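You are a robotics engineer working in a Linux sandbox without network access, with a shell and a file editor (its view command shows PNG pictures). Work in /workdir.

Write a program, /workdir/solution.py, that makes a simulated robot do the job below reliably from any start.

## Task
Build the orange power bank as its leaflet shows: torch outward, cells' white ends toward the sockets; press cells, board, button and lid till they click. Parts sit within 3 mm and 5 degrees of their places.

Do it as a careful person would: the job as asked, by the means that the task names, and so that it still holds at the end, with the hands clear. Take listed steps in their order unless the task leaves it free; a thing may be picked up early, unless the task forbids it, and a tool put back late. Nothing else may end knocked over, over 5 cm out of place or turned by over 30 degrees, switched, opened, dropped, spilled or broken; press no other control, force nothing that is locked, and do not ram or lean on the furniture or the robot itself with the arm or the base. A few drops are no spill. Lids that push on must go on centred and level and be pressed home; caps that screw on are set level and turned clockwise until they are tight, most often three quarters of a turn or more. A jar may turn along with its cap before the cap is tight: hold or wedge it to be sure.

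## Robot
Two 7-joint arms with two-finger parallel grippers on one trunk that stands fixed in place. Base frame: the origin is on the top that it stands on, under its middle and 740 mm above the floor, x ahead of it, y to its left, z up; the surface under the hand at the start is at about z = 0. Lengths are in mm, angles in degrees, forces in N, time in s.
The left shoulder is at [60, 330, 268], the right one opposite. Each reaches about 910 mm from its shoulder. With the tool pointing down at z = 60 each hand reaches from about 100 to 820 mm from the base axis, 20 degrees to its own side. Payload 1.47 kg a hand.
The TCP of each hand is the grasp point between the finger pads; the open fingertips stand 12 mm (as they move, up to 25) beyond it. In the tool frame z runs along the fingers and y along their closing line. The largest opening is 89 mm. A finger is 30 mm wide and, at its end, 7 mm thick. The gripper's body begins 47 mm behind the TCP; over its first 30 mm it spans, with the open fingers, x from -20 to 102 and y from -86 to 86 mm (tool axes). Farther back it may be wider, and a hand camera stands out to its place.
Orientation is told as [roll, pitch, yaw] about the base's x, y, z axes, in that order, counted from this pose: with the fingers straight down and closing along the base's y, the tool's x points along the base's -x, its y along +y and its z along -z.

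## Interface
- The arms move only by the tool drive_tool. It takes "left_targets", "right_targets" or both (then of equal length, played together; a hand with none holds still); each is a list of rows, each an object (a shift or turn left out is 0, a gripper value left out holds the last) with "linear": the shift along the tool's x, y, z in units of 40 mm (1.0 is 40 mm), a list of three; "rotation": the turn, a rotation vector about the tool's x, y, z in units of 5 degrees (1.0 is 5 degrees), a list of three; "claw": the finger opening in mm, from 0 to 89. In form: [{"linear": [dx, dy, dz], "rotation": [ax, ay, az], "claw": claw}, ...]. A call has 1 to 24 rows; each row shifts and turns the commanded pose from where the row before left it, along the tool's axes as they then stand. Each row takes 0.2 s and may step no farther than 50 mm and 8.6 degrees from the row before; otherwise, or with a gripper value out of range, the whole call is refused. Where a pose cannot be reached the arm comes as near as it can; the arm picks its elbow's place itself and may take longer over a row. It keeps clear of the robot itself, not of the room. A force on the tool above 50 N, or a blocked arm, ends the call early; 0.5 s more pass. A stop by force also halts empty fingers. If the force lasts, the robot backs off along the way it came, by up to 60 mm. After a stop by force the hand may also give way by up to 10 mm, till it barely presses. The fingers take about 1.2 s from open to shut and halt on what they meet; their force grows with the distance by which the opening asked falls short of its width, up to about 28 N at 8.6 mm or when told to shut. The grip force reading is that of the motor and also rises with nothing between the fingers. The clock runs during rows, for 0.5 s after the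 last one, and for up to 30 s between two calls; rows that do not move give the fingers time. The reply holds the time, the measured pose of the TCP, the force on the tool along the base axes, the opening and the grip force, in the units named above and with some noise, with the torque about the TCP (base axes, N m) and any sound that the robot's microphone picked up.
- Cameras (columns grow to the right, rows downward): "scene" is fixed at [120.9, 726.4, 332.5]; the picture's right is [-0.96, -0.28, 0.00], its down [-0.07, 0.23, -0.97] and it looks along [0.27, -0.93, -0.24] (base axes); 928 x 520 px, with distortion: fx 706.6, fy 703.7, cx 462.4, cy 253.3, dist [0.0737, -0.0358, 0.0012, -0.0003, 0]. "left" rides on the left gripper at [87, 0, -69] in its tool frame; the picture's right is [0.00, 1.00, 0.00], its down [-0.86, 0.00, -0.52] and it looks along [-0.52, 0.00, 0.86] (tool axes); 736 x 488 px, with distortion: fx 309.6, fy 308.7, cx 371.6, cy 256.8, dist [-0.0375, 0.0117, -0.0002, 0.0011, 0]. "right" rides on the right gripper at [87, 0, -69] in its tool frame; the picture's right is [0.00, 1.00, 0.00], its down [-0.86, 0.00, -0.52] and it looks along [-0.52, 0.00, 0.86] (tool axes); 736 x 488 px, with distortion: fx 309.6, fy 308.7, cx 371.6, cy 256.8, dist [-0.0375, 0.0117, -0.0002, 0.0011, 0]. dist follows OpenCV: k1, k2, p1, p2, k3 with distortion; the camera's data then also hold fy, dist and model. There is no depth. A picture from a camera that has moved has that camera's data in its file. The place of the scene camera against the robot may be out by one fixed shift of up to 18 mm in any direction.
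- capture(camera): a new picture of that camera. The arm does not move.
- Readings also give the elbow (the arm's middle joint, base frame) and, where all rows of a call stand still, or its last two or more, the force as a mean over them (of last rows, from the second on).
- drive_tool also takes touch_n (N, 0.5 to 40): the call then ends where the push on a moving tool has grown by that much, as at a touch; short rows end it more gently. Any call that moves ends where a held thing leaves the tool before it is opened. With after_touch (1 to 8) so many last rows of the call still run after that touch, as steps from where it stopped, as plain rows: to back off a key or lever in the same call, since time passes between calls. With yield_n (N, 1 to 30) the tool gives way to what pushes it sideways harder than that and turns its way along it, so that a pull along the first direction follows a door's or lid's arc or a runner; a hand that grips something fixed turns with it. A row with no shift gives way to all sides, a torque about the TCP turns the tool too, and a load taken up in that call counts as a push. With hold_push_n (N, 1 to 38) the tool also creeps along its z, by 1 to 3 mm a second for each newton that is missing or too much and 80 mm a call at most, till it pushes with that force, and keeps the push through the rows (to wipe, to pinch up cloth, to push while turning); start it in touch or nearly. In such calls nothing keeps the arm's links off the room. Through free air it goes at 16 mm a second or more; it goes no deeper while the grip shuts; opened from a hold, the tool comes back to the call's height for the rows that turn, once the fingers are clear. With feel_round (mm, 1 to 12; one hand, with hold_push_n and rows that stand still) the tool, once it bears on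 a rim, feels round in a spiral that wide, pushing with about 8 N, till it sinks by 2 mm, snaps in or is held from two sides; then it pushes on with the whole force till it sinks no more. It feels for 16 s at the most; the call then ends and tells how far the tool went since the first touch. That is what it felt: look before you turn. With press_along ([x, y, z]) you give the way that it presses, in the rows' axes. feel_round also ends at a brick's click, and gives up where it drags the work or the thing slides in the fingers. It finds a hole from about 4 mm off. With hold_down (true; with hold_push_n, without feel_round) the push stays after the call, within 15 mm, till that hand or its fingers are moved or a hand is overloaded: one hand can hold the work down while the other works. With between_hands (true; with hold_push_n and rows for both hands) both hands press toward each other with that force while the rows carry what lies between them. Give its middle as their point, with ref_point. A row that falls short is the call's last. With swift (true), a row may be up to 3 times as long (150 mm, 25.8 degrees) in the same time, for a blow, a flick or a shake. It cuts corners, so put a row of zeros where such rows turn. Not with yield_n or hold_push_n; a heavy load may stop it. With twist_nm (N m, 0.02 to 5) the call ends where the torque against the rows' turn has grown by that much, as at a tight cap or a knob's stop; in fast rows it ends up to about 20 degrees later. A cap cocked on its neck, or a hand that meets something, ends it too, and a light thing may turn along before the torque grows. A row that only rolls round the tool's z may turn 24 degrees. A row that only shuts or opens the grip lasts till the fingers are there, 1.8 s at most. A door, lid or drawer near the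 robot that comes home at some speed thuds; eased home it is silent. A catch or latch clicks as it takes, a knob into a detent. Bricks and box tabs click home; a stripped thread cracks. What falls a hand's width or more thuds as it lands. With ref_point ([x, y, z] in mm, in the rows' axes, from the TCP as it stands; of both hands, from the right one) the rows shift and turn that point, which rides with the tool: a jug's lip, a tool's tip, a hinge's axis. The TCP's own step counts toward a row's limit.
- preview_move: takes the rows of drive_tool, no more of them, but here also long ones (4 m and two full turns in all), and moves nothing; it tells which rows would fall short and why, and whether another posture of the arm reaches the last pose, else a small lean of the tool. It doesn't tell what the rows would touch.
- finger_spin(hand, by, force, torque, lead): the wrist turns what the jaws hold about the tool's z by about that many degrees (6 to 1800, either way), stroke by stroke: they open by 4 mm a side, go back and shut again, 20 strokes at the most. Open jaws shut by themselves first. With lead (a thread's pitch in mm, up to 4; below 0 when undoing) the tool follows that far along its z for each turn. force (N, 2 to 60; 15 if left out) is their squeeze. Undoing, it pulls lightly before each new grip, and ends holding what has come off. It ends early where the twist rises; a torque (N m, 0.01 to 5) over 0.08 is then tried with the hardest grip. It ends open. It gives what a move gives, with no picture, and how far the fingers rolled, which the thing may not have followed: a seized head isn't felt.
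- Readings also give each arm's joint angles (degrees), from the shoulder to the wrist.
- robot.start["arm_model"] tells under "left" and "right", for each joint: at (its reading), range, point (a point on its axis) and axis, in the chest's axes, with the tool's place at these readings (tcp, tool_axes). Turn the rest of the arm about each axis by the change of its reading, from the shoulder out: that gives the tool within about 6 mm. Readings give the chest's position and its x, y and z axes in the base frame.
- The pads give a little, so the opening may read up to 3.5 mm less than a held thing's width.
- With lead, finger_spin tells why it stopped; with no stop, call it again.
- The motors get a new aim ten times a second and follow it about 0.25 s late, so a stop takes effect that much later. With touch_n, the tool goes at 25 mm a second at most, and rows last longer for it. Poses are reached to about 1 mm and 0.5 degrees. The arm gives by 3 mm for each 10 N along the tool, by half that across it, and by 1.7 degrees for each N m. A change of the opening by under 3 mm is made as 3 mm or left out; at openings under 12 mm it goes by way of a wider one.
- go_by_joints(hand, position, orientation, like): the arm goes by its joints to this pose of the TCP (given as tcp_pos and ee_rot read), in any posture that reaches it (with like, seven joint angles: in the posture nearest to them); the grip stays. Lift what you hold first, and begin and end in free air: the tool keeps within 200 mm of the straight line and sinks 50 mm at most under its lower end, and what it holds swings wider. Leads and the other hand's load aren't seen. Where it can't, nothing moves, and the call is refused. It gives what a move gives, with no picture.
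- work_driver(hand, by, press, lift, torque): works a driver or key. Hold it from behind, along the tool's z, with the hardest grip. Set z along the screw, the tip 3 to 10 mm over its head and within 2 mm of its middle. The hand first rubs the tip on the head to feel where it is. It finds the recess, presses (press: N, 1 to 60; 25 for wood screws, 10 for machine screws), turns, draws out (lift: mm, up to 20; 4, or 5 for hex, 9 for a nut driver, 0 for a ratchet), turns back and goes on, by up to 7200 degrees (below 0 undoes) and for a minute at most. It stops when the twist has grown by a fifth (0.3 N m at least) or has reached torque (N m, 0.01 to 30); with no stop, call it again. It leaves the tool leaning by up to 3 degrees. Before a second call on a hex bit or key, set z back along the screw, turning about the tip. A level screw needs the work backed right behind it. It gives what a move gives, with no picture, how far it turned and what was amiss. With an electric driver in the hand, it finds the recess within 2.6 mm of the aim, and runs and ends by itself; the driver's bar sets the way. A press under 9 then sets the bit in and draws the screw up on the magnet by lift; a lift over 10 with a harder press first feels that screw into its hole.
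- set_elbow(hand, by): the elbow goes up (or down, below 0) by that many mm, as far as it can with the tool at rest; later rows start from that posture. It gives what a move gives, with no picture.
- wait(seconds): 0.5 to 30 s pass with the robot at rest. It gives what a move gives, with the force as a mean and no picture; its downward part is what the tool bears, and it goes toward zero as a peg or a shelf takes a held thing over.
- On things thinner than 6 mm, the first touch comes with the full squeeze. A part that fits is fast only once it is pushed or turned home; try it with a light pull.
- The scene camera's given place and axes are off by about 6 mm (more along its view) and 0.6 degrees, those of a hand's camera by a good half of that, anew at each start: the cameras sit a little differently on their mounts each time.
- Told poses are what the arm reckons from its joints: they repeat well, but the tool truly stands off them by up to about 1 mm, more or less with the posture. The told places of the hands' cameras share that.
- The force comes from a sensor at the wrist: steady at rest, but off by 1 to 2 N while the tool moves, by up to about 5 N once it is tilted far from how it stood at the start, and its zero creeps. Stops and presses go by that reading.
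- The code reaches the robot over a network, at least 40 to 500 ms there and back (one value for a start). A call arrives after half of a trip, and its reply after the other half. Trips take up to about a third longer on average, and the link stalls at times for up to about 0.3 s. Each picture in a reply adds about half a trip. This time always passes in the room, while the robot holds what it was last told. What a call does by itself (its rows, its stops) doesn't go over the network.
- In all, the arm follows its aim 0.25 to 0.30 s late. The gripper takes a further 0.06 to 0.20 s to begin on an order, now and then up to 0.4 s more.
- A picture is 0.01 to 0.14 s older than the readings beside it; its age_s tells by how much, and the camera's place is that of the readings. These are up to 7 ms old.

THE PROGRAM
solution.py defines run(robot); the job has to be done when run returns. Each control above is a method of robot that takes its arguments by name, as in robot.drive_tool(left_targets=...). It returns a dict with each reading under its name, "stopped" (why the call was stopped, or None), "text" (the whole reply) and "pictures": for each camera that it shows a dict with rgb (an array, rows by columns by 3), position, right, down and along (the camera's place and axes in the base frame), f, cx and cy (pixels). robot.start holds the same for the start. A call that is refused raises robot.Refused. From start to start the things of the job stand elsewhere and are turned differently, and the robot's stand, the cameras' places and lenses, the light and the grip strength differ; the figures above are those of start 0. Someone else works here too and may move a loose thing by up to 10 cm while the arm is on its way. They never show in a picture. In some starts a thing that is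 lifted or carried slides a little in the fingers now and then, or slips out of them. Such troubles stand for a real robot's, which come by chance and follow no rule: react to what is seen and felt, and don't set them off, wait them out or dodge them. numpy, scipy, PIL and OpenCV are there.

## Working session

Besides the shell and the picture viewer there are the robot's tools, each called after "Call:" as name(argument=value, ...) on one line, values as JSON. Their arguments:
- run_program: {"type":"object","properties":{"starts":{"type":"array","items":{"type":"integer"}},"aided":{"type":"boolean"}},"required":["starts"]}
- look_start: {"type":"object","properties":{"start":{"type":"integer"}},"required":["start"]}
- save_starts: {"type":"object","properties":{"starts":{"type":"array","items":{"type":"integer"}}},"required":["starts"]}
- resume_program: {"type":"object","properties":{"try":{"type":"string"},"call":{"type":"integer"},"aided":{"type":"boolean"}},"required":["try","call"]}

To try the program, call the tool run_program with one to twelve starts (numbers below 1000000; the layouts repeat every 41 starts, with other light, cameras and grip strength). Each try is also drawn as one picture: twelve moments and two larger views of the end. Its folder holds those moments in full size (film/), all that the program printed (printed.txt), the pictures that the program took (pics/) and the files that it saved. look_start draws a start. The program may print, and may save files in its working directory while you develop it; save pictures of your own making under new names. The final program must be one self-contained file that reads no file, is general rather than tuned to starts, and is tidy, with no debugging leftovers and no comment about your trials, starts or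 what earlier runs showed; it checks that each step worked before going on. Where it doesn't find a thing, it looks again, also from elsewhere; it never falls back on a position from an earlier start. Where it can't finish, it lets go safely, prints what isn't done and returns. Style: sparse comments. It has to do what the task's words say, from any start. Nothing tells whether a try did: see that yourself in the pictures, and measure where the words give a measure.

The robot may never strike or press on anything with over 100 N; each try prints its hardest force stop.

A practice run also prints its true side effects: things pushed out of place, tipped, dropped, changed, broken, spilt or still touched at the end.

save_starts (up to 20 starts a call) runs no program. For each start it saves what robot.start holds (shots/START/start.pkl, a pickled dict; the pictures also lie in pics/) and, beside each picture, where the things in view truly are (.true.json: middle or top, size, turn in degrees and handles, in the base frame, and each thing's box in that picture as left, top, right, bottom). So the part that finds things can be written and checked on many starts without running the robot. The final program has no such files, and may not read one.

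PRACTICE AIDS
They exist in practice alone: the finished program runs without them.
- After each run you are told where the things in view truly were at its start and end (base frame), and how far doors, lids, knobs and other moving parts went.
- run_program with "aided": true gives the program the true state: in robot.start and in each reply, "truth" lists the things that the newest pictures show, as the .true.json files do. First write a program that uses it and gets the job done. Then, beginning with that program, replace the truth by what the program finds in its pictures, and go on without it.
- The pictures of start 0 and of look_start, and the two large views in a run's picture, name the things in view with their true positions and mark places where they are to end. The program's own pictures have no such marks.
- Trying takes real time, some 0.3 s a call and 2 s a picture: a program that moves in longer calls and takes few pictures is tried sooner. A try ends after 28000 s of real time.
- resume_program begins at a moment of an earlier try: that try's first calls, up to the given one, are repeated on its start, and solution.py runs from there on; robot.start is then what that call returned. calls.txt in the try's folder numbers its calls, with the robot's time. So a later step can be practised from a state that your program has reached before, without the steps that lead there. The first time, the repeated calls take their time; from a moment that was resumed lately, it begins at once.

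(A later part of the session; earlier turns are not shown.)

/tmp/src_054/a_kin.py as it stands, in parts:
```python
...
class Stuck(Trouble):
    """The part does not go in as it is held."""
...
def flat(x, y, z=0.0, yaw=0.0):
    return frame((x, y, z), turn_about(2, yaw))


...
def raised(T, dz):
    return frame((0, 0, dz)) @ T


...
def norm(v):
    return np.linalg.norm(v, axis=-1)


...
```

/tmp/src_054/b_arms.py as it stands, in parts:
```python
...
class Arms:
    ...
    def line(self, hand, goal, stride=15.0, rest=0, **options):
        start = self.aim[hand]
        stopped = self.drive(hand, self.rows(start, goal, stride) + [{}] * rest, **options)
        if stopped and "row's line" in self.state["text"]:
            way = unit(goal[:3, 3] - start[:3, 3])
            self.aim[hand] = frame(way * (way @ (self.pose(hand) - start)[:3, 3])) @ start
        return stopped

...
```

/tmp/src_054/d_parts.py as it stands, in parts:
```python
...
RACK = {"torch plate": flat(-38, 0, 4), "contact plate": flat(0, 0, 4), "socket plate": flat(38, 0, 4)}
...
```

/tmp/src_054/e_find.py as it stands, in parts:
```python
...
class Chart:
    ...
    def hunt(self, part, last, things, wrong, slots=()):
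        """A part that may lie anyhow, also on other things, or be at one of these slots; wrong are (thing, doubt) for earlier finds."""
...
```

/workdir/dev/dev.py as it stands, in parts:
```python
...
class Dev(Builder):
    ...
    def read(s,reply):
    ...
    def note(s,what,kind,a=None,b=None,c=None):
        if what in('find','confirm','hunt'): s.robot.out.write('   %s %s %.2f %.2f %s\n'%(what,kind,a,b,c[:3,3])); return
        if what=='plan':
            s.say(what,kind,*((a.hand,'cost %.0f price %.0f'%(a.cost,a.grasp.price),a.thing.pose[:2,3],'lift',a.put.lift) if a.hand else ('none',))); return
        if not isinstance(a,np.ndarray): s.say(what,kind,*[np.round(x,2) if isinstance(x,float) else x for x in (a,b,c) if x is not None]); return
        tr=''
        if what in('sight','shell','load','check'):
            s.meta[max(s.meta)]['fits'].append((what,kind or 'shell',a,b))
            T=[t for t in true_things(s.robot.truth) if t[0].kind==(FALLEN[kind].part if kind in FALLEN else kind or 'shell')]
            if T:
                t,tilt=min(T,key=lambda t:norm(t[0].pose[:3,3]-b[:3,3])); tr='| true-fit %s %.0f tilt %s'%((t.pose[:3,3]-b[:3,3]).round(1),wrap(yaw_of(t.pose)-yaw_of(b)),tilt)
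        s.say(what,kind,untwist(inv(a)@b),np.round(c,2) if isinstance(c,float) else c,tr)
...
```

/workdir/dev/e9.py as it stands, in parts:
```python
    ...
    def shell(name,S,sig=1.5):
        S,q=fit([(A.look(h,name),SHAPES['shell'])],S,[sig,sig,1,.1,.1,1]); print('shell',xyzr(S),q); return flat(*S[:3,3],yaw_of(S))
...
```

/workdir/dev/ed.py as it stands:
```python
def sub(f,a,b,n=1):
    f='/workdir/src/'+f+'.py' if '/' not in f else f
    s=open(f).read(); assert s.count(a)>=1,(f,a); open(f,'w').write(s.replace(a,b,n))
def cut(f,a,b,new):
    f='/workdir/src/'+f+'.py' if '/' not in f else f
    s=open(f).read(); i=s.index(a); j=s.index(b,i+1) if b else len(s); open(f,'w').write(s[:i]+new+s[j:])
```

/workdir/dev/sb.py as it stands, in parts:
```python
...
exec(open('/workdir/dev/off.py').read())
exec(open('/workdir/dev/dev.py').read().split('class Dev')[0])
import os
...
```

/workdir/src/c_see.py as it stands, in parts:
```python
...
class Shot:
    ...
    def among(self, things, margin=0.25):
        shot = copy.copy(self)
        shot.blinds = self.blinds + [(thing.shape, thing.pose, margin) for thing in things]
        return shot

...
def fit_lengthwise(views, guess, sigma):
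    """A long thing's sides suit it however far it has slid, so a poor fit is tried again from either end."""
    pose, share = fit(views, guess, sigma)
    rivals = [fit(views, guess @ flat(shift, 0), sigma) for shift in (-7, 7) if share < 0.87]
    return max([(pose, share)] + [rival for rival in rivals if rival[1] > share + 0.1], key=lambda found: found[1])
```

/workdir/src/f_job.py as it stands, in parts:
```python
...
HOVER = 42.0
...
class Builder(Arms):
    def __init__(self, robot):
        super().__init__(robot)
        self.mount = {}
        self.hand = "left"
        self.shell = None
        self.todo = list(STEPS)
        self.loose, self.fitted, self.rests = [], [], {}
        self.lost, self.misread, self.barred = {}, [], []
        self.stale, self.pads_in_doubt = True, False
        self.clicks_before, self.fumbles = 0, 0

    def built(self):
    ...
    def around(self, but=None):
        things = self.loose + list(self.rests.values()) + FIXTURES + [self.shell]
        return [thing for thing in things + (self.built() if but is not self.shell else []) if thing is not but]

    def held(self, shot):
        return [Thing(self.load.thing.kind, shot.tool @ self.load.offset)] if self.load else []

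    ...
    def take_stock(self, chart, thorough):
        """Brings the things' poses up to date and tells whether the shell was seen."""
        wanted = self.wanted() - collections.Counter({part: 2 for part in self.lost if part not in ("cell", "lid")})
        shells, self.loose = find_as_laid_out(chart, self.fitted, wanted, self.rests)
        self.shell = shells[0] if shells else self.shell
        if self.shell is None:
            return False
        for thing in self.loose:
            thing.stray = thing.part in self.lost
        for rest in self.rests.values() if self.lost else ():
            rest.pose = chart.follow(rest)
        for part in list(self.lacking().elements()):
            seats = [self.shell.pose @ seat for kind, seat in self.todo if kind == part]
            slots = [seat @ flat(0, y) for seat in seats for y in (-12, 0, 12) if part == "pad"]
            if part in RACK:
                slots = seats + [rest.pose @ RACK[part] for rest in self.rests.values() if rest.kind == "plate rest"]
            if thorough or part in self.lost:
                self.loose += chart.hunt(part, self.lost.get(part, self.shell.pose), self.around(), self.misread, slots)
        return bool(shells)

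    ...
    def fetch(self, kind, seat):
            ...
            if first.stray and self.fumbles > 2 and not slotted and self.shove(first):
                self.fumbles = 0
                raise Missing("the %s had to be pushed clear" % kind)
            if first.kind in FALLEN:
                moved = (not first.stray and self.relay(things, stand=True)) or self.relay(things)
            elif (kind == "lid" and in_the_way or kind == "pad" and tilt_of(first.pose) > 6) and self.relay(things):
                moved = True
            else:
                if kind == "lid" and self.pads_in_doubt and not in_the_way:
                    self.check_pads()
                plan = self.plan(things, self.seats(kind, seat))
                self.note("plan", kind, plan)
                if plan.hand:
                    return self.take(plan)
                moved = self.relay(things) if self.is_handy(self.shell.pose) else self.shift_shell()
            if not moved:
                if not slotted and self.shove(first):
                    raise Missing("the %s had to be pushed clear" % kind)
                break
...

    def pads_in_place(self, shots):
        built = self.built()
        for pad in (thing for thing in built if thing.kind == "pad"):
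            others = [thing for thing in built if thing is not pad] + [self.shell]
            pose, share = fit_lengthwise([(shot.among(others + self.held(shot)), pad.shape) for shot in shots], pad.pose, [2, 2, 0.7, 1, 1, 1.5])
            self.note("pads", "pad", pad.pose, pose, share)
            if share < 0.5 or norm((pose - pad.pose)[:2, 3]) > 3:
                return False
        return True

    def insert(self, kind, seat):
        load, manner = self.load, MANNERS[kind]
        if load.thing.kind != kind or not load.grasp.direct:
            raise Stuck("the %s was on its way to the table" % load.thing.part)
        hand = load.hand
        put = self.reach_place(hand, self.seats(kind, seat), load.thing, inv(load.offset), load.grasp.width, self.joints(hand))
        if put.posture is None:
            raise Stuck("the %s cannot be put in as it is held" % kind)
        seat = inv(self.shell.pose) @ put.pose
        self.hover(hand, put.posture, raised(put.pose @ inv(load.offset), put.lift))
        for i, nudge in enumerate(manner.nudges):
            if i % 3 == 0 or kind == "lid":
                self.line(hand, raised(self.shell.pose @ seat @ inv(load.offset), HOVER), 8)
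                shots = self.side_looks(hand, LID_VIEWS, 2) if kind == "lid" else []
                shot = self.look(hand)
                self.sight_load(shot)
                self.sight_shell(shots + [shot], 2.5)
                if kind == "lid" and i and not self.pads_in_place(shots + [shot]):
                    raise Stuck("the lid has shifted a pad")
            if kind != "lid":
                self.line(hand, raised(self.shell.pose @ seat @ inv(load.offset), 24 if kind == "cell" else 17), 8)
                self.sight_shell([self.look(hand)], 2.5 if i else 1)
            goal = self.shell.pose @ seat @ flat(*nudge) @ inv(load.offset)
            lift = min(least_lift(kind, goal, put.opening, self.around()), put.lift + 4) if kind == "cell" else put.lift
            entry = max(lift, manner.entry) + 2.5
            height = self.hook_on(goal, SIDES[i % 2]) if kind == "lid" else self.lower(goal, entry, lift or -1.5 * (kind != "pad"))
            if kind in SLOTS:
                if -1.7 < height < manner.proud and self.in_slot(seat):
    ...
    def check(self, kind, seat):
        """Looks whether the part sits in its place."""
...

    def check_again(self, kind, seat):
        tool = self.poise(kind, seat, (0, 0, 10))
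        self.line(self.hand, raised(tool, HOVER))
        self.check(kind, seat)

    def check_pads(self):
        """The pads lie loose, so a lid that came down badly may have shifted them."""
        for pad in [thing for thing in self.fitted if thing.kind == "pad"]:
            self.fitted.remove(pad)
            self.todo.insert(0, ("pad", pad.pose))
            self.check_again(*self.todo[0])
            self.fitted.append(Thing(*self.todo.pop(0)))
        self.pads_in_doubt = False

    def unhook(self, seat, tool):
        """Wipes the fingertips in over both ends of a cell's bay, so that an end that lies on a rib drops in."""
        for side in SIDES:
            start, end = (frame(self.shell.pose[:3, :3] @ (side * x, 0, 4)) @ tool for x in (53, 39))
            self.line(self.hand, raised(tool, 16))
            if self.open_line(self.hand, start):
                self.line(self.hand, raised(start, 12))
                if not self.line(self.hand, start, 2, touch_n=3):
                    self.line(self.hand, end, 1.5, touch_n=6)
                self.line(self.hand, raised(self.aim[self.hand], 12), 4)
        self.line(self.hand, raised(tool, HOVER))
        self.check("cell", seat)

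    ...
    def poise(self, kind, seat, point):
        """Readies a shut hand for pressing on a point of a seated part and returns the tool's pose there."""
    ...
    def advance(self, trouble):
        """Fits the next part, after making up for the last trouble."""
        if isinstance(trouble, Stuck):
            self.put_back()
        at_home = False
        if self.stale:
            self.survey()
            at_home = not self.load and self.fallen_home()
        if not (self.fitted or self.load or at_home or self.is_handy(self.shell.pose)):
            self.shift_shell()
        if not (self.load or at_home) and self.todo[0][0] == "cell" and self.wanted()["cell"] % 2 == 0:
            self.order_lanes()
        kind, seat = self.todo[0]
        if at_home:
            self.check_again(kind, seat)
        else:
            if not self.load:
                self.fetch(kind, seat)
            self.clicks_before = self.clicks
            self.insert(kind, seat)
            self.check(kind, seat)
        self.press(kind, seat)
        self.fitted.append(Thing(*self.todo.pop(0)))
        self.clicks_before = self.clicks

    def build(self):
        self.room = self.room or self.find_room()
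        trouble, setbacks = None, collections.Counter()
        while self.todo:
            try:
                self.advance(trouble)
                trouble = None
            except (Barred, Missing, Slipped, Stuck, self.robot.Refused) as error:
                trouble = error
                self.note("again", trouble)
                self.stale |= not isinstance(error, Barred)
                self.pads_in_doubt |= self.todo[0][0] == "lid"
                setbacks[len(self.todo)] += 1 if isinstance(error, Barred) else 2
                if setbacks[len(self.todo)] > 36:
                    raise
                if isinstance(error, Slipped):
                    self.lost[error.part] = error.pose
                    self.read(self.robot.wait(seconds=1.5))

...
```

```bash
cd /workdir && python3 dev/s.py 047_start6 1 - 1008r 1011r; cat src/e_find.py
```

```text
# ---------------------------------------------------------------- finding

def level_grid(z, x, y, step):
    return np.stack(np.meshgrid(np.arange(*x, step), np.arange(*y, step), [z], indexing="ij"), -1)[:, :, 0]


def beneath(thing, points, margin):
    """Whether points lie straight over or under a thing, grown by the margin."""
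    points = apply(inv(thing.pose), np.asarray(points) * [1, 1, 0] - 20 * UP)
    return thing.shape.hides(1e5 * thing.pose[2, :3], points, margin)


def contrast(a, b, paint):
    return ramp(norm(a - b) / (np.minimum(a, b).mean(-1) + 40), *((0.05, 0.14) if paint == "foam" else (0.12, 0.3)))


def on_plane(shot, z, x, y, step):
    """Points of a level grid and the colours seen there."""
    points = level_grid(z, x, y, step)
    seen = shot.shows(points.reshape(-1, 3)).reshape(points.shape[:2])
    return points, shot.colours(shot.pixels(points)) * seen[..., None]


def evenly_lit(shot):
    """A copy of the picture, scaled by how bright the mat shows in it."""
    shot, colours = copy.copy(shot), shot.rgb[::4, ::4]
    mat = colours[likeness(colours, "mat") > 0.8]
    if len(mat) > 300:
        shot.rgb = shot.rgb * np.float32(90 / np.median(mat.mean(1)))
    return shot


def mat_corner(shots):
    """The far right corner of the work mat."""
    mat = 0
    for shot in shots:
        points, colours = on_plane(shot, 0, (100, 640), (-1000, 100), 3)
        mat = np.maximum(mat, likeness(colours, "mat"))
    labels, _ = ndimage.label(ndimage.binary_opening(mat > 0.5, iterations=2))
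    found = points[(labels > 0) & (np.bincount(labels.ravel())[labels] > 600)]
    if not len(found):
        raise Missing("the work mat is not to be seen")
    return np.percentile(found[:, 0], 99.5), np.percentile(found[:, 1], 0.3)


PATCHES = {
    "shell": [("orange", (-84, 84, 12), (-17, 17, 3), 7)],
    "lid": [("orange", (-84, 40, 8), (-17, 17, 3), 15), ("black", (60.5, 65.5, 2), (-2.5, 2.5, 2), 15)],
    "torch plate": [("chalk", (0, 0, 1), (-16, 16, 4), z) for z in (14, 18)],
    "contact plate": [("blue", (0, 0, 1), (-16, 16, 4), z) for z in (14, 18)],
    "socket plate": [("soot", (0, 0, 1), (-16, 16, 4), z) for z in (14, 18)],
    "cell": [("green", (-27, 16, 6), (-4, 4, 2), 3), ("white", (25, 29, 2), (-4, 4, 2), 3)],
    "board": [("red", (-13, -3, 2), (-16, -7, 2), 1.5), ("red", (-3, -3, 1), (-16, 16, 4), 1.5), ("grey", (4, 11, 2), (-9, 9, 2), 8)],
    "button": [("yellow", (-3, 3, 2), (-3, 3, 2), z) for z in (4, 11)],
    "pad": [("foam", (-26, 26, 4), (-14, 14, 3), 3)],
    "lying torch plate": [("chalk", (-7, 7, 3), (s * 9, s * 17, 2), 2.5) for s in SIDES] + [("yellow", (1.5, 4.5, 2), (-1.5, 1.5, 2), 2.5)],
    "prone torch plate": [("chalk", (-7, 7, 3), (-17, 17, 7), 2.5)],
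    "lying contact plate": [("blue", (-8, -5, 2), (-17, 17, 5), 2.5), ("blue", (-1, 7, 3), (-3, 3, 2), 2.5)],
    "lying socket plate": [("soot", (x, x, 1), (-17, 17, 5), 2.5) for x in (-8, -5, 7.5)],
    "prone board": [("red", (-11, 13, 5), (-16, 16, 5), 8.2)],
    "lying button": [("yellow", (-4, 4, 3), (-3, 3, 2), 8)],
    "cell rest": [("white", (-22, 22, 3), (-65, 65, 5), 4)],
    "pad rest": [("grey", (-28, 28, 4), (-45, 45, 6), 8)],
}


class Pattern:
    """What a thing, with others on it, shows from above: painted spots, and spots astride its outline."""

    def __init__(self, things):
        self.spots, self.paints = np.zeros((0, 3)), np.zeros(0, str)
        for thing in things:
            bare = ~beneath(thing, self.spots, 1.0)
            rows = [(paint, (x, y, z)) for paint, xs, ys, z in PATCHES[thing.kind] for x in np.linspace(*xs) for y in np.linspace(*ys)]
            self.spots = np.vstack([self.spots[bare], apply(thing.pose, [p for _, p in rows])])
            self.paints = np.r_[self.paints[bare], [paint for paint, _ in rows]]
        counts = np.array([np.sum(self.paints == paint) for paint in self.paints])
        self.weights = counts ** -0.6 / np.sum(counts ** -0.6)
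        self.paint = PATCHES[things[0].kind][0][0]
        corners = apply(things[0].pose, things[0].shape.corners)
        low, high = corners.min(0), corners.max(0)
        self.half, middle = (high - low)[:2] / 2, (high + low)[:2] / 2
        ways = [(u, s) for s in SIDES for u in (-0.7, -0.25, 0.25, 0.7)]
        ways = np.array(ways + [way[::-1] for way in ways])
        outward = np.where(np.abs(ways) == 1, ways, 0)
        edge = middle + ways * self.half
        self.top = np.median(self.spots[self.paints == self.paint, 2])
        self.hub_paint = self.paints[np.argmin(norm(self.spots[:, :2] - middle))]
        self.hub_top = np.median(self.spots[self.paints == self.hub_paint, 2])
        self.rim = np.vstack([np.c_[edge + outward * out, np.full(len(edge), z)]
                              for out, z in ((-np.minimum(3, self.half), self.top), (4, high[2]), (4, low[2]))])

    def painted(self, colours):
        """How well each spot's colour goes with its paint."""
        out = np.zeros(colours.shape[:-1])
        for paint in set(self.paints):
            out[..., self.paints == paint] = likeness(colours[..., self.paints == paint, :], paint)
        return out

    def match(self, shots, pose):
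        points = apply(pose, self.spots)
        weights = np.array([self.weights * shot.shows(points) for shot in shots])
        painted = self.painted(np.array([shot.colours(shot.pixels(points)[None])[0] for shot in shots]))
        return (weights * painted).sum() / (weights.sum() + 0.03)


def lens_glow(shots, pose):
    """How yellow the torch plate's outer face shows where its lens belongs."""
    spots = apply(pose, [(-1.6, y, z) for y in (-2, 2) for z in (12, 15)])
    colours = [shot.colours(shot.pixels(spots)[None])[0].mean(0) for shot in shots if apply(inv(pose), shot.camera[:3, 3])[0] < -20]
    return max([((r + g) / 2 - b) / (r + g + b + 30) for r, g, b in colours], default=0.05)


class Chart:
    """Pictures from well above the table, searched for the things of the job."""

    def __init__(self, shots, room):
        self.shots, self.room = [evenly_lit(shot) for shot in shots], room
        self.x, self.y = (30, room.front + 25), (room.mat_right - 70, room.mat_right + 700)
        self.open, self.grounds = [], []
        for shot in self.shots:
            self.open.append(ndimage.binary_erosion(on_plane(shot, 10, self.x, self.y, 5)[1].any(2), iterations=2, border_value=1))
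            small = cv2.resize(np.minimum(shot.rgb, 255).astype(np.uint8), None, fx=0.25, fy=0.25, interpolation=cv2.INTER_AREA)
            self.grounds.append(cv2.resize(cv2.medianBlur(small, 41), tuple(shot.size.tolist())).astype(np.float32))

    def views(self, points):
        """For each picture: the points' colours, the ground's colours there, and how much they count."""
        i, j = (np.clip(np.rint((points[..., k] - span[0]) / 5), 0, self.open[0].shape[k] - 1).astype(int) for k, span in enumerate((self.x, self.y)))
        for shot, clear, ground in zip(self.shots, self.open, self.grounds):
            uv = shot.pixels(points).astype(np.float32)
            yield shot.colours(uv), sample(ground, uv), clear[i, j] * (350 / norm(points - shot.camera[:3, 3])) ** 4

    def shade(self, pose):
        points = apply(pose, level_grid(0, (-18, 19), (-3, 4), 3))
        sums = np.sum([((colours.mean(-1) * weight).sum(), weight.sum()) for colours, _, weight in self.views(points)], 0)
        return sums[0] / (sums[1] + 1e-3)

    def gap(self):
        """The middle of the largest patch of the table that no picture shows well, if there is one."""
        points = level_grid(10, (70, self.room.front), self.room.mat_right + np.array([-20, 640]), 10)
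        blank = sum(weight for _, _, weight in self.views(points)) < 0.25
        for thing in FIXTURES:
            blank &= norm(points[..., :2] - thing.pose[:2, 3]) > 110
        depth = ndimage.distance_transform_edt(blank)
        return points[np.unravel_index(np.argmax(depth), depth.shape)][:2] if depth.max() > 2 else None

    def seeds(self, pattern, step):
        points = level_grid(pattern.hub_top, self.x, self.y, step)
        votes, total = 0, 1e-3
        for colours, ground, weight in self.views(points):
            votes = votes + weight * likeness(colours, pattern.hub_paint) * contrast(colours, ground, pattern.hub_paint)
            total = total + weight
        near = ndimage.binary_dilation(votes / total > 0.45, iterations=1 + int(0.5 * pattern.half.min() / step))
        return points[near]

    def scores(self, pattern, places):
        """How well a pattern goes with the pictures at each (x, y, yaw)."""
        n = len(pattern.spots)
        points = np.vstack([pattern.spots, pattern.rim]) @ np.swapaxes(turn_about(2, places[:, 2]), 1, 2) + (places * [1, 1, 0])[:, None]
        sums = np.zeros((4, len(places)))
        for colours, _, weight in self.views(points.astype(np.float32)):
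            painted = pattern.painted(colours[:, :n])
            inner, *outer = np.split(colours[:, n:], 3, 1)
            edged = np.maximum(*(contrast(inner, o, pattern.paint) for o in outer)) * np.maximum(likeness(inner, pattern.paint), 0.5)
            w, v = weight[:, :n] * pattern.weights, np.min(np.split(weight[:, n:], 3, 1), 0) / edged.shape[1]
            sums += [(w * painted).sum(1), w.sum(1), (v * edged).sum(1), v.sum(1)]
        return sums[0] / (sums[1] + 0.03) * sums[2] / (sums[3] + 0.03)

    def candidates(self, pattern, count, others, supports=None, near=None):
        """The best few poses for a pattern, apart from each other and from other things, with their scores."""
        def remoteness(places):
            return 0 if near is None else np.minimum(norm(places[:, :2] - near), 250) / 1200

        step = np.clip(pattern.half.min() / 3.5, 2, 6)
        turn = min(45, np.degrees(2 * step / pattern.half.max()))
        seeds = self.seeds(pattern, step)
        for thing in others:
            seeds = seeds[~beneath(thing, seeds, 0.5 * pattern.half.min() + 2)]
        if supports:
            seeds = seeds[np.any([beneath(thing, seeds, pattern.half.max()) for thing in supports], 0)]
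        places = np.array([(x, y, yaw) for x, y, _ in seeds for yaw in np.arange(0, 360, turn)]).reshape(-1, 3)
        scores = np.concatenate([self.scores(pattern, places[i:i + 4000]) for i in range(0, len(places), 4000)] + [[]]) - remoteness(places)
        nearby = np.array(list(itertools.product((0, -1, 1, -2, 2), repeat=3))) * [step, step, turn] / 4
        found = []
        while len(found) < count and len(scores) and scores.max() > 0.2:
            tries = places[np.argmax(scores)] + nearby
            finer = self.scores(pattern, tries) - remoteness(tries)
            x, y, yaw = tries[np.argmax(finer)]
            found.append((finer.max(), flat(x, y, 0, yaw)))
            inside = np.abs(apply(inv(found[-1][1]), places * [1, 1, 0])[:, :2])
            scores[(inside < pattern.half + max(0.7 * pattern.half.min(), 6)).all(1)] = 0
        return found

    def measure(self, kind, guess, cover=(), doubt=3):
        sigma = (doubt, doubt, 0.25 if kind == "cell" else 0.1, 0.02, 0.02, {"button": 0.02, "cell": 4}.get(kind, doubt))
        blinds = [Thing(thing.kind, guess @ thing.pose) for thing in cover]
        return fit([(shot.among(blinds), SHAPES[kind]) for shot in self.shots], guess, sigma)

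    def find(self, kind, stance, others, count=1, cover=(), least=0.42):
        """Up to so many things of a kind that stand in this way; cover gives parts that stand on or by it."""
        pattern = Pattern([Thing(kind, stance)] + [Thing(thing.kind, stance @ thing.pose) for thing in cover])
        found = []
        for score, place in self.candidates(pattern, count + 1, others) if count else ():
            guesses = [place @ stance @ turn for turn in [np.eye(4)] + MISTAKES.get(kind, [])]
            pose, share = max((self.measure(kind, guess, cover) for guess in guesses), key=lambda f: f[1])
            self.note("find", kind, score, share, pose)
            if score > least and share > max(least, 0.42):
                found.append((score + share, Thing(kind, pose)))
        return [thing for _, thing in sorted(found, key=lambda f: -f[0])[:count]]

    def confirm(self, kind, guess):
        """The thing, if it is about there."""
        pose, share = self.measure(kind, guess)
        score = self.scores(Pattern([Thing(kind, flat(0, 0, pose[2, 3]))]), np.array([[*pose[:2, 3], yaw_of(pose)]]))[0]
        self.note("confirm", kind, score, share, pose)
        return [Thing(kind, pose)] if score > 0.3 and share > 0.35 else []

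    def follow(self, thing):
        """The pose of a rest that may have been pushed a little."""
        fits = [self.measure(thing.kind, thing.pose)]
        if fits[0][1] < 0.6:
            fits += [self.measure(thing.kind, thing.pose @ flat(x, y), doubt=6) for x, y in itertools.product((0, -14, 14, -28, 28), repeat=2)]
        pose, share = max(fits, key=lambda f: f[1])
        self.note("confirm", thing.kind, fits[0][1], share, pose)
        return pose if share > 0.6 else thing.pose

    def settle(self, thing, others):
        """Fits a guessed thing to the pictures and tells how well it suits them."""
        views = [(shot, thing.shape) for shot in self.shots]
        for shift in (3, 1.5):
            thing.pose, share = fit(views, thing.pose, thing.play(shift, shift if thing.stray else 0.3, 1.3 * shift))
        pattern = Pattern([Thing(thing.kind, np.eye(4))])
        free = np.all([t.shape.distance(apply(inv(t.pose) @ thing.pose, pattern.spots)) > -0.5 for t in others], 0)
        return share * pattern.match(self.shots, thing.pose) * free.mean()

    def hunt(self, part, last, things, wrong, slots=()):
        """A part that may lie anyhow, also on other things, or be at one of these slots; wrong are (thing, doubt) for earlier finds."""
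        def rated(thing, bonus=0.0):
            merit = self.settle(thing, things)
            doubt = sum(weight for t, weight in wrong if t.kind == thing.kind and norm((thing.pose - t.pose)[:2, 3]) < 8)
            doubt += 0.2 * (thing.pose[0, 3] > self.room.front) + norm((thing.pose - last)[:2, 3]) / 2500
            self.note("hunt", thing.kind, bonus, merit, thing.pose)
            return [(merit + bonus - doubt, merit, thing)] * int(merit > 0.25)

        guesses, alike = [], FIXTURES + [thing for thing in things if thing.part == part]
        for kind in [part] + [kind for kind in FALLEN if FALLEN[kind].part == part and kind in PATCHES]:
            stances = [(z, flat(0, 0, z + RESTING.get(kind, 0))) for z in ((0, 4, 12) if kind in SLOTS else (0, 6, 12, 20))]
            for z, stance in stances + [(0, ON_END)] * (kind in SLOTS):
                found = self.candidates(Pattern([Thing(kind, stance)]), 3, alike if z else FIXTURES + things, things if z > 4 else None, last[:2, 3])
                guesses += [(score, Thing(kind, place @ stance, kind not in SLOTS or z > 4)) for score, place in found]
        found = [f for pose in slots for y in (-4, 4) for f in rated(Thing(part, pose @ flat(0, y), part not in SLOTS), 0.12)]
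        found += [f for _, thing in sorted(guesses, key=lambda guess: -guess[0])[:12] for f in rated(thing)]
        for _, merit, thing in sorted(found, key=lambda f: -f[0])[:1]:
            if merit < 0.7 and thing.kind not in SLOTS:
                found += [f for pose in leanings(thing) for f in rated(Thing(thing.kind, pose, True), -0.04)]
        return [Thing(thing.kind, thing.pose, True) for _, _, thing in sorted(found, key=lambda f: -f[0])[:1]]


def leanings(thing):
    """Poses in which a thing leans steeply, with its top about where it is now."""
    top = np.array([0, 0, thing.shape.corners[:, 2].max()])
    for axis, side in itertools.product((0,) if thing.kind == "lid" else (1,) if thing.part in ("cell", "button") else (0, 1), SIDES):
        pose = flat(*apply(thing.pose, top), yaw_of(thing.pose)) @ frame(rot=turn_about(axis, 28 * side)) @ frame(-top)
        yield raised(pose, max(0, -apply(pose, thing.shape.corners)[:, 2].min()))


def find_as_laid_out(chart, fitted, wanted, rests):
    """The shell and the loose parts among those wanted. Brings the rests, kept by their kind, up to date."""
    shells = chart.find("shell", flat(0, 0), FIXTURES, cover=fitted, least=0.6 - 0.025 * len(fitted))
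    loose = chart.find("lid", flat(0, 0), FIXTURES + shells, wanted["lid"], least=0.5)

    def taken(*kinds):
        return FIXTURES + shells + loose + [rests[kind] for kind in kinds if kind in rests]

    rests.update((thing.kind, thing) for thing in chart.find("cell rest", flat(0, 0), taken(), least=0.7))
    loose += chart.find("cell", flat(0, 0, CELL_RADIUS + 1), taken(), wanted["cell"])
    plates = [kind for kind in RACK if wanted[kind]]
    for kind in [kind for kind in ("contact plate", "socket plate") if kind in plates][:1]:
        beside = [Thing(k, inv(RACK[kind]) @ RACK[k]) for k in plates if k != kind]
        for plate in chart.find(kind, flat(0, 0, 4), taken(), cover=beside):
            turned = not beside and "plate rest" in rests and rests["plate rest"].pose[:2, 0] @ plate.pose[:2, 0] < 0
            rests["plate rest"] = Thing("plate rest", plate.pose @ flat(0, 0, 0, 180 * turned) @ inv(RACK[kind]))
    for kind in plates if "plate rest" in rests else ():
        loose += chart.confirm(kind, rests["plate rest"].pose @ RACK[kind])
    for board in chart.find("board", flat(0, 0, 13), taken("plate rest"), wanted["board"]):
        rests["board rest"] = Thing("board rest", board.pose @ flat(-0.8, 0, -13))
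        loose.append(board)
    loose += chart.find("button", flat(0, 0), taken("plate rest"), wanted["button"])
    for rest in chart.find("pad rest", flat(0, 0), taken("plate rest", "cell rest", "board rest"), min(wanted["pad"], 1), least=0.35):
        rests["pad rest"] = rest
        for pad in (rest.pose @ flat(0, 31 * s, 13) for s in SIDES):
            if chart.shade(raised(pad, 3)) < 0.89 * chart.shade(raised(rest.pose, 3)):
                loose.append(Thing("pad", chart.measure("pad", pad)[0]))
    return shells, loose
```

View /workdir/pics/t.png

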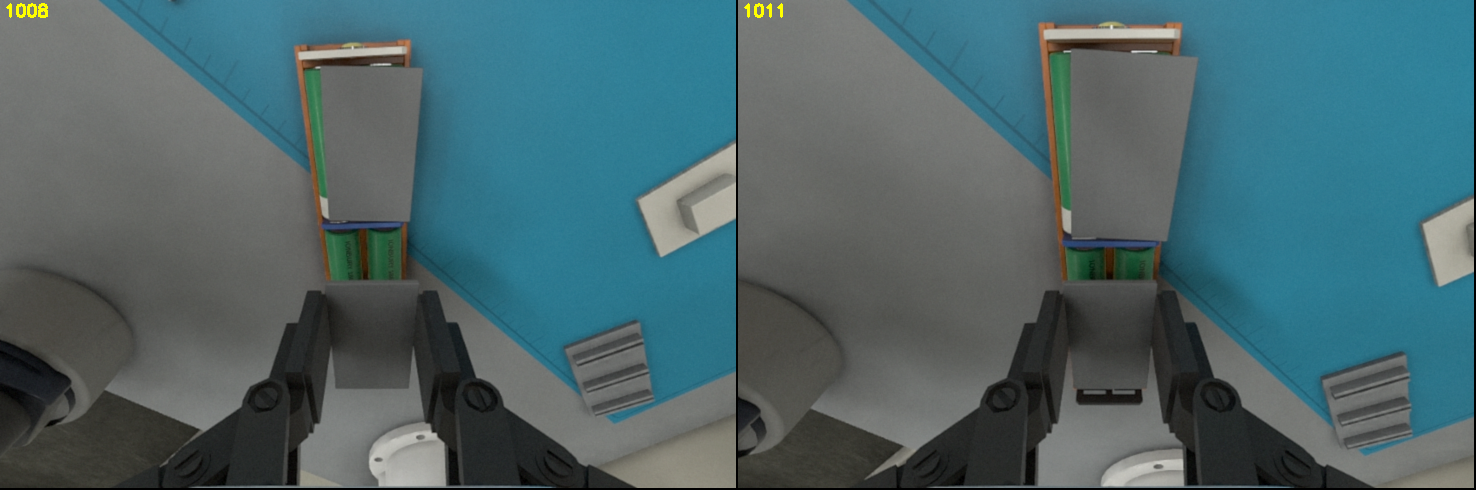

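```bash
cd /workdir && cat > /tmp/e3.py <<'E'
exec(open('/workdir/dev/ed.py').read())
cut('f_job','    def pads_in_place(','    def insert(','''    def check_pads(self, shots):
        """The pads lie loose, so one that has been shifted has to be laid again before the lid goes on."""
        built, count = self.built(), len(self.todo)
        for thing, pad in zip(self.fitted[-2:], built[-2:]):
            others = [t for t in built if t is not pad] + [self.shell]
            views = [(shot.among(others + self.held(shot)), pad.shape) for shot in shots]
            pose, share = fit_lengthwise(views, pad.pose, [2, 2, 0.7, 1, 1, 1.5])
            self.note("pads", "pad", pad.pose, pose, share)
            if share < 0.5 or norm((pose - pad.pose)[:2, 3]) > 3:
                self.fitted.remove(thing)
                self.todo.insert(0, ("pad", thing.pose))
                self.lost["pad"] = pose
        if len(self.todo) > count:
            self.pad_alarms += 1
            raise Stuck("a pad has left its place")

''')
sub('f_job','''                if kind == "lid" and i and not self.pads_in_place(shots + [shot]):
                    raise Stuck("the lid has shifted a pad")
''','''                if kind == "lid" and self.pad_alarms < 4:
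                    self.check_pads(shots + [shot])
''')
cut('f_job','''    def check_pads(self):''','''    def unhook(''','')
sub('f_job','''                if kind == "lid" and self.pads_in_doubt and not in_the_way:
                    self.check_pads()
''','')
sub('f_job','''                self.pads_in_doubt |= self.todo[0][0] == "lid"
''','')
sub('f_job','''        self.stale, self.pads_in_doubt = True, False
        self.clicks_before, self.fumbles = 0, 0
''','''        self.stale = True
        self.clicks_before, self.fumbles, self.pad_alarms = 0, 0, 0
''')
sub('f_job','''            slots = [seat @ flat(0, y) for seat in seats for y in (-12, 0, 12) if part == "pad"]
            if part in RACK:
                slots = seats + [rest.pose @ RACK[part] for rest in self.rests.values() if rest.kind == "plate rest"]
            if thorough or part in self.lost:
                self.loose += chart.hunt(part, self.lost.get(part, self.shell.pose), self.around(), self.misread, slots)
''','''            last, slots = self.lost.get(part, self.shell.pose), []
            if part == "pad":
                slots = [seat @ flat(x, y) for seat in seats for x, y in ((0, 0), (0, -12), (0, 12), (-8, 0), (8, 0))]
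            elif part in RACK:
                slots = seats + [rest.pose @ RACK[part] for rest in self.rests.values() if rest.kind == "plate rest"]
            if thorough or part in self.lost:
                self.loose += chart.hunt(part, last, self.around(), self.misread, slots)
''')
sub('f_job','''            last, slots = self.lost.get(part, self.shell.pose), []
''','''            slots = []
''')
sub('f_job','chart.hunt(part, last, self.around()','chart.hunt(part, self.lost.get(part, self.shell.pose), self.around()')
cut('f_job','''    def check_again(''','''    def unhook(''','')
sub('f_job','''            self.check_again(kind, seat)
        else:
            if not self.load:
                self.fetch(kind, seat)
            self.clicks_before = self.clicks
            self.insert(kind, seat)
            self.check(kind, seat)
''','''            tool = self.poise(kind, seat, (0, 0, 10))
            self.line(self.hand, raised(tool, HOVER))
        else:
            if not self.load:
                self.fetch(kind, seat)
            self.clicks_before = self.clicks
            self.insert(kind, seat)
        self.check(kind, seat)
''')
sub('/workdir/dev/dev.py',"if what in('sight','shell','load','check'):","if what in('sight','shell','load','check','pads'):")
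E
python3 /tmp/e3.py; cat mk.sh final.sh; cat dev/embed.py; grep -n "check_again\|pads_in_doubt" src/*.py; ls runs/054_start92
```

```text
cat src/a_kin.py src/b_arms.py src/c_see.py src/d_parts.py src/e_find.py src/f_job.py dev/dev.py $2 > solution.py
printf 'def run(robot):\n    %s\n' "$1" >> solution.py
python3 -m py_compile solution.py
cat src/a_kin.py src/b_arms.py src/c_see.py src/d_parts.py src/e_find.py src/f_job.py src/g_run.py | grep -v '^ *self\.note(' > solution.py
python3 -m py_compile solution.py
# embed.py run meta N | embed.py run state K  -> prints EMBED line, and the call to resume from
import sys,glob,pickle,re
d='/workdir/runs/'+sys.argv[1]
if sys.argv[2]=='meta': b=pickle.dumps(pickle.load(open(d+'/meta.pkl','rb'))[int(sys.argv[3])]); n=int(sys.argv[3])
else:
    b=open(d+'/state%s.pkl'%sys.argv[3],'rb').read(); n=int(re.search(r'>> #(\d+) ==== STEP %s '%sys.argv[3],open(d+'/log.txt').read())[1])
open('/workdir/solution.py','a').write("EMBED='%s'\n"%b.hex())
calls=open(d+'/calls.txt').read().strip().split('\n'); mine=[l for l in open(d+'/log.txt') if l.startswith('#')]
print(d.split('/')[-1],'calls',len(calls),calls[-1],'mine',len(mine),'->',n+int(calls[-1].split()[0])-len(mine))
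calls.txt
film
film.png
log.txt
meta.pkl
pics
printed.txt
solution.py
state1.pkl
state10.pkl
state11.pkl
state2.pkl
state3.pkl
state4.pkl
state5.pkl
state6.pkl
state7.pkl
state8.pkl
state9.pkl
```

```bash
cd /workdir && sh mk.sh 'attempt(Dev(robot),state=1)' && python3 dev/embed.py 054_start92 state 11
```

```text
054_start92 calls 905 905 1368.1 s go_by_joints mine 905 -> 470
```

Call:
resume_program(try="054_start92", call=470, aided=true)

```text
start 92: the program ran to its end; ended at 1025 s after 193 calls; force stops 0; side effects: none; picture: runs/055_start92/film.png
truly, at the start (base frame, mm): orange bank shell middle [277.0, -170.0, 6.0], turned 0.0 degrees; white torch plate middle [169.0, -250.0, 15.0], turned -63.0 degrees; blue contact plate middle [186.0, -284.0, 15.0], turned -63.0 degrees; black socket plate middle [203.0, -318.0, 15.0], turned -63.0 degrees; grey foam pad middle [411.0, -303.0, 15.0], turned -93.0 degrees; grey foam pad middle [473.0, -306.0, 15.0], turned -93.0 degrees; green battery cell middle [476.0, -74.0, 9.0], turned 108.0 degrees; green battery cell middle [219.0, 137.0, 9.0], turned 78.0 degrees; green battery cell middle [335.0, 158.0, 9.0], turned 86.0 degrees; green battery cell middle [149.0, 2.0, 9.0], turned 143.0 degrees; red power board middle [299.0, -256.0, 17.0], turned -120.0 degrees; yellow push button middle [370.0, -219.0, 7.0], turned 8.0 degrees; orange bank lid middle [415.0, -120.0, 7.0], turned -90.0 degrees; white cell rest middle [305.0, 45.0, 3.0], turned -90.0 degrees; power board rest middle [300.0, -255.0, 7.0], turned -120.0 degrees; leaflet middle [619.0, -130.0, 133.0], turned -90.0 degrees
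truly, at the end (base frame, mm): orange bank shell middle [283.0, -168.0, 6.0], turned 0.0 degrees; white torch plate middle [193.0, -168.0, 14.0], turned 0.0 degrees; red power board middle [354.0, -168.0, 14.0], turned 1.0 degrees; yellow push button middle [346.0, -168.0, 22.0], turned 94.0 degrees; orange bank lid middle [283.0, -168.0, 20.0], turned 0.0 degrees; purple back cover middle [325.0, 450.0, 35.0], turned -90.0 degrees; leaflet middle [619.0, 450.0, 133.0], turned -90.0 degrees; clamped phone middle [329.0, 450.0, 19.0], turned -90.0 degrees; red scrap tray middle [380.0, 605.0, 10.0], turned -90.0 degrees; port board rest middle [265.0, 585.0, 7.0], turned -90.0 degrees
DONE
```

```bash
cd /workdir && grep -E '^>>|^ODD' runs/055_start92/log.txt | sed -E 's/ +/ /g' | cut -c1-150
```

```text
>> #0 ==== STEP 11 lid real 0s
>> #0 plan lid left cost 30 price 0 [275.21 -93.32] lift 0.0
>> #10 sight lid [-0.13 -0.04 -0. 0. -0. -0.15] 0.0 | true-fit [139.9 -26.6 0.2] -89 tilt 0
>> #10 way lid 0.1 []
>> #10 again the lid is not where it was
>> #27 stock 5 1 {}
>> #27 plan lid left cost 36 price 0 [ 415.22 -118.8 ] lift 0.0
>> #40 sight lid [ 1. -0.09 -0.8 0.06 0.13 0.37] 0.88 | true-fit [-0.1 -0.2 1. ] -0 tilt 0
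>> #40 way lid 1.96 [np.float64(-0.52)]
>> #43 shut lid [-0.46 0.1 -0.38 0.04 0.23 -0.28] (46.4, 27.3, array([-0.9, -0.1, 0.2])) 
>> #58 load lid [-0.15 -0.02 -0.5 0. 0.06 -0.06] 0.99 | true-fit [-0.5 -0.4 1.3] 0 tilt 0
>> #58 shell [-0.07 -0.26 0.5 -0.01 0.05 0.05] 0.76 | true-fit [-0.2 -0.5 -0.5] -0 tilt 0
>> #58 pads pad [-7.97 -0.1 0.84 -0.28 2.31 -0.63] 0.73 | true-fit [ 0.3 -0.4 -0.3] -179 tilt 3
>> #58 pads pad [-1.45 0.57 -0.79 0.38 -0.19 -0.42] 0.64 | true-fit [0.3 0. 0.3] -180 tilt 1
>> #58 again a pad has left its place
>> #63 down lid [0.46 0.8 0.68 0.1 0.1 0.08] -4 
>> #89 stock 7 0 {}
>> #103 stock 11 0 {}
>> #103 plan pad left cost 15 price 0 [ 293.48 -168.2 ] lift 0.0
>> #116 sight pad [-0.37 0.49 0.03 -0.04 0.48 0.05] 0.84 | true-fit [ 0.1 -0.3 -0.4] 0 tilt 3
>> #119 shut pad [-0.13 -0.45 -0.78 -0.05 0.1 0.2 ] (36.0, 3.9, array([-1.1, -0.3, 0.3])) 
>> #126 load pad [ 3.51 -0. -3.97 0. -2.68 -0. ] 0.75 | true-fit [ 3.1 -0.4 3.6] 0 tilt 1
>> #126 shell [ 0.22 -0.11 -0.01 0.01 0. 0.1 ] 0.85 | true-fit [-0.4 -0.4 -0.5] -0 tilt 0
>> #129 shell [-0.01 0.15 -0.11 0. 0.01 -0.06] 0.81 | true-fit [-0.4 -0.5 -0.4] -0 tilt 0
>> #131 down pad [ 0.15 0.47 0. 0.1 -0.1 0.22] -0.0 
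>> #137 shell [ 0.07 0.05 0.37 0. -0.01 -0.07] 0.87 | true-fit [-0.5 -0.6 -0.8] -0 tilt 0
>> #137 check pad [-0.33 -0.27 -0.73 0.57 0.1 -0.25] 0.96 | true-fit [-0.6 -0.3 -0. ] -180 tilt 1
>> #137 paint pad 0.78
>> #137 ==== STEP 11 lid real 284s
>> #137 plan lid left cost 36 price 0 [274.36 -91.91] lift 0.0
>> #149 sight lid [ 0.32 -0.46 -0.68 -0.35 -0.02 -0.01] 0.93 | true-fit [-0.7 0.4 1. ] 0 tilt 0
>> #149 way lid 1.99 [np.float64(-0.38)]
>> #152 shut lid [ 0.23 0.39 -0.71 -0.15 0.18 -0.11] (46.4, 27.4, array([-1.1, -0.1, 0.5])) 
>> #167 load lid [-0.26 -0.02 -0.36 0.01 0.04 -0.07] 1.0 | true-fit [-0.6 -0.1 0.9] 0 tilt 1
>> #167 shell [ 0.09 -0.13 -0.35 0. 0.04 0.06] 0.83 | true-fit [-0.6 -0.4 -0.4] -0 tilt 0
>> #167 pads pad [-1.05 0.68 -0.79 0.52 -0.18 -0.43] 0.79 | true-fit [-0.5 -0. 0.4] -180 tilt 1
>> #167 pads pad [-0.19 -0.17 -0.75 0.78 -0.16 -0.38] 0.92 | true-fit [-0.8 -0.3 0.3] -180 tilt 1
>> #173 down lid [ 1.41 -0.16 -1.09 -0.1 -0. 0.1 ] -1 
>> #179 check lid [-0.13 0.09 0.67 -0.07 -0.09 -0.28] 1.0 | true-fit [-0.1 -0.5 1.5] 0 tilt 0
>> #179 paint lid 0.65
>> #184 touch lid [-0.18 0.24 -1.28 0. 0. 0.1 ] [-0.8 0.3 1.1] 
>> #189 pressed lid [ 0.12 1.14 0.22 -0.6 0.2 0.11] (array([-2.3, 2.9, 16.1]), 1) 
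```

View /workdir/runs/055_start92/film.png

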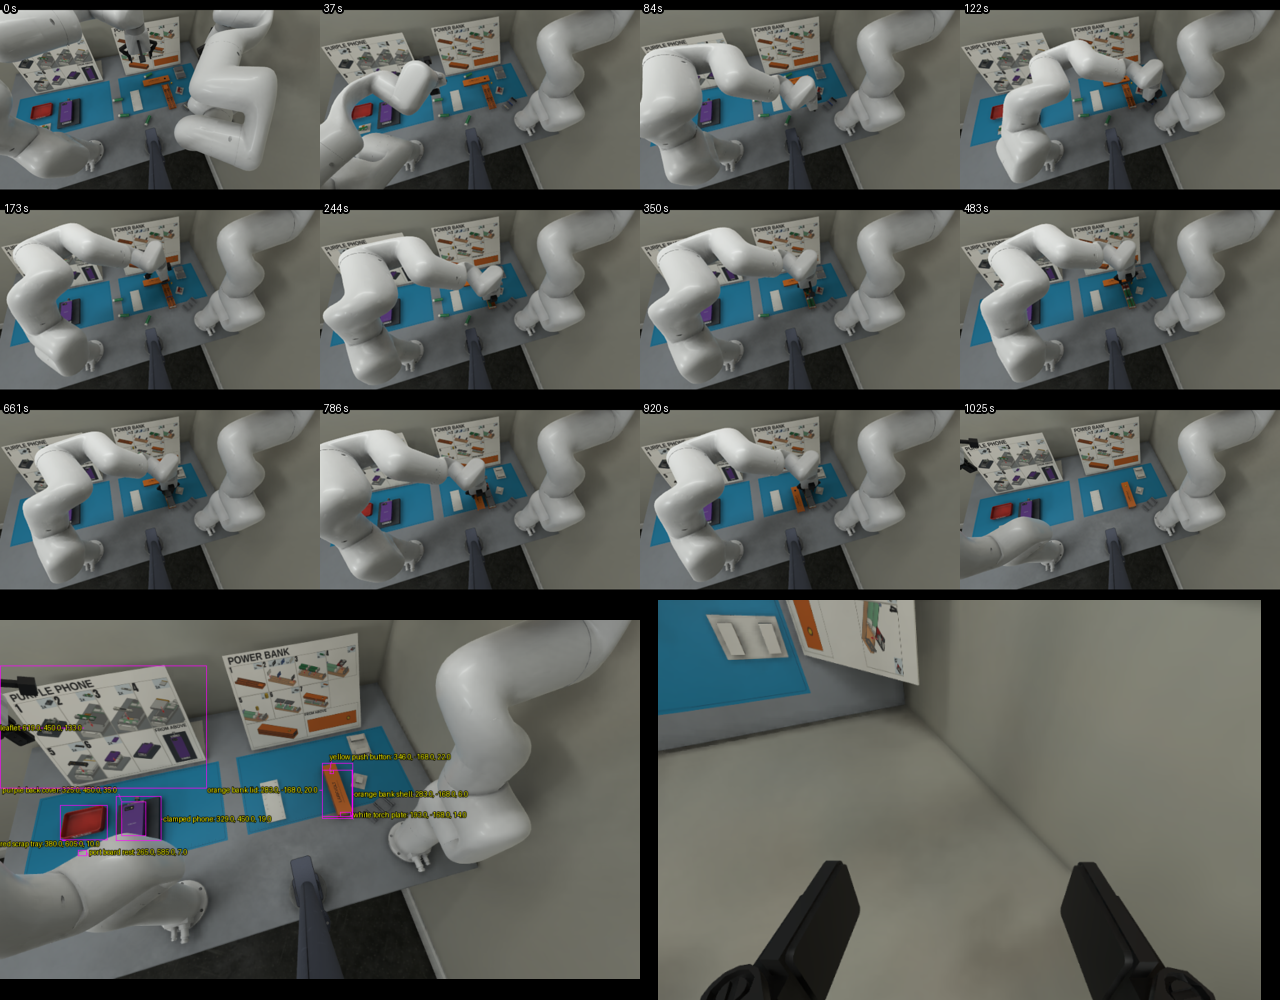

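```bash
cd /workdir && sh mk.sh 'attempt(Dev(robot))' && cp -r src /tmp/src_056
```

```text
(no output)
```

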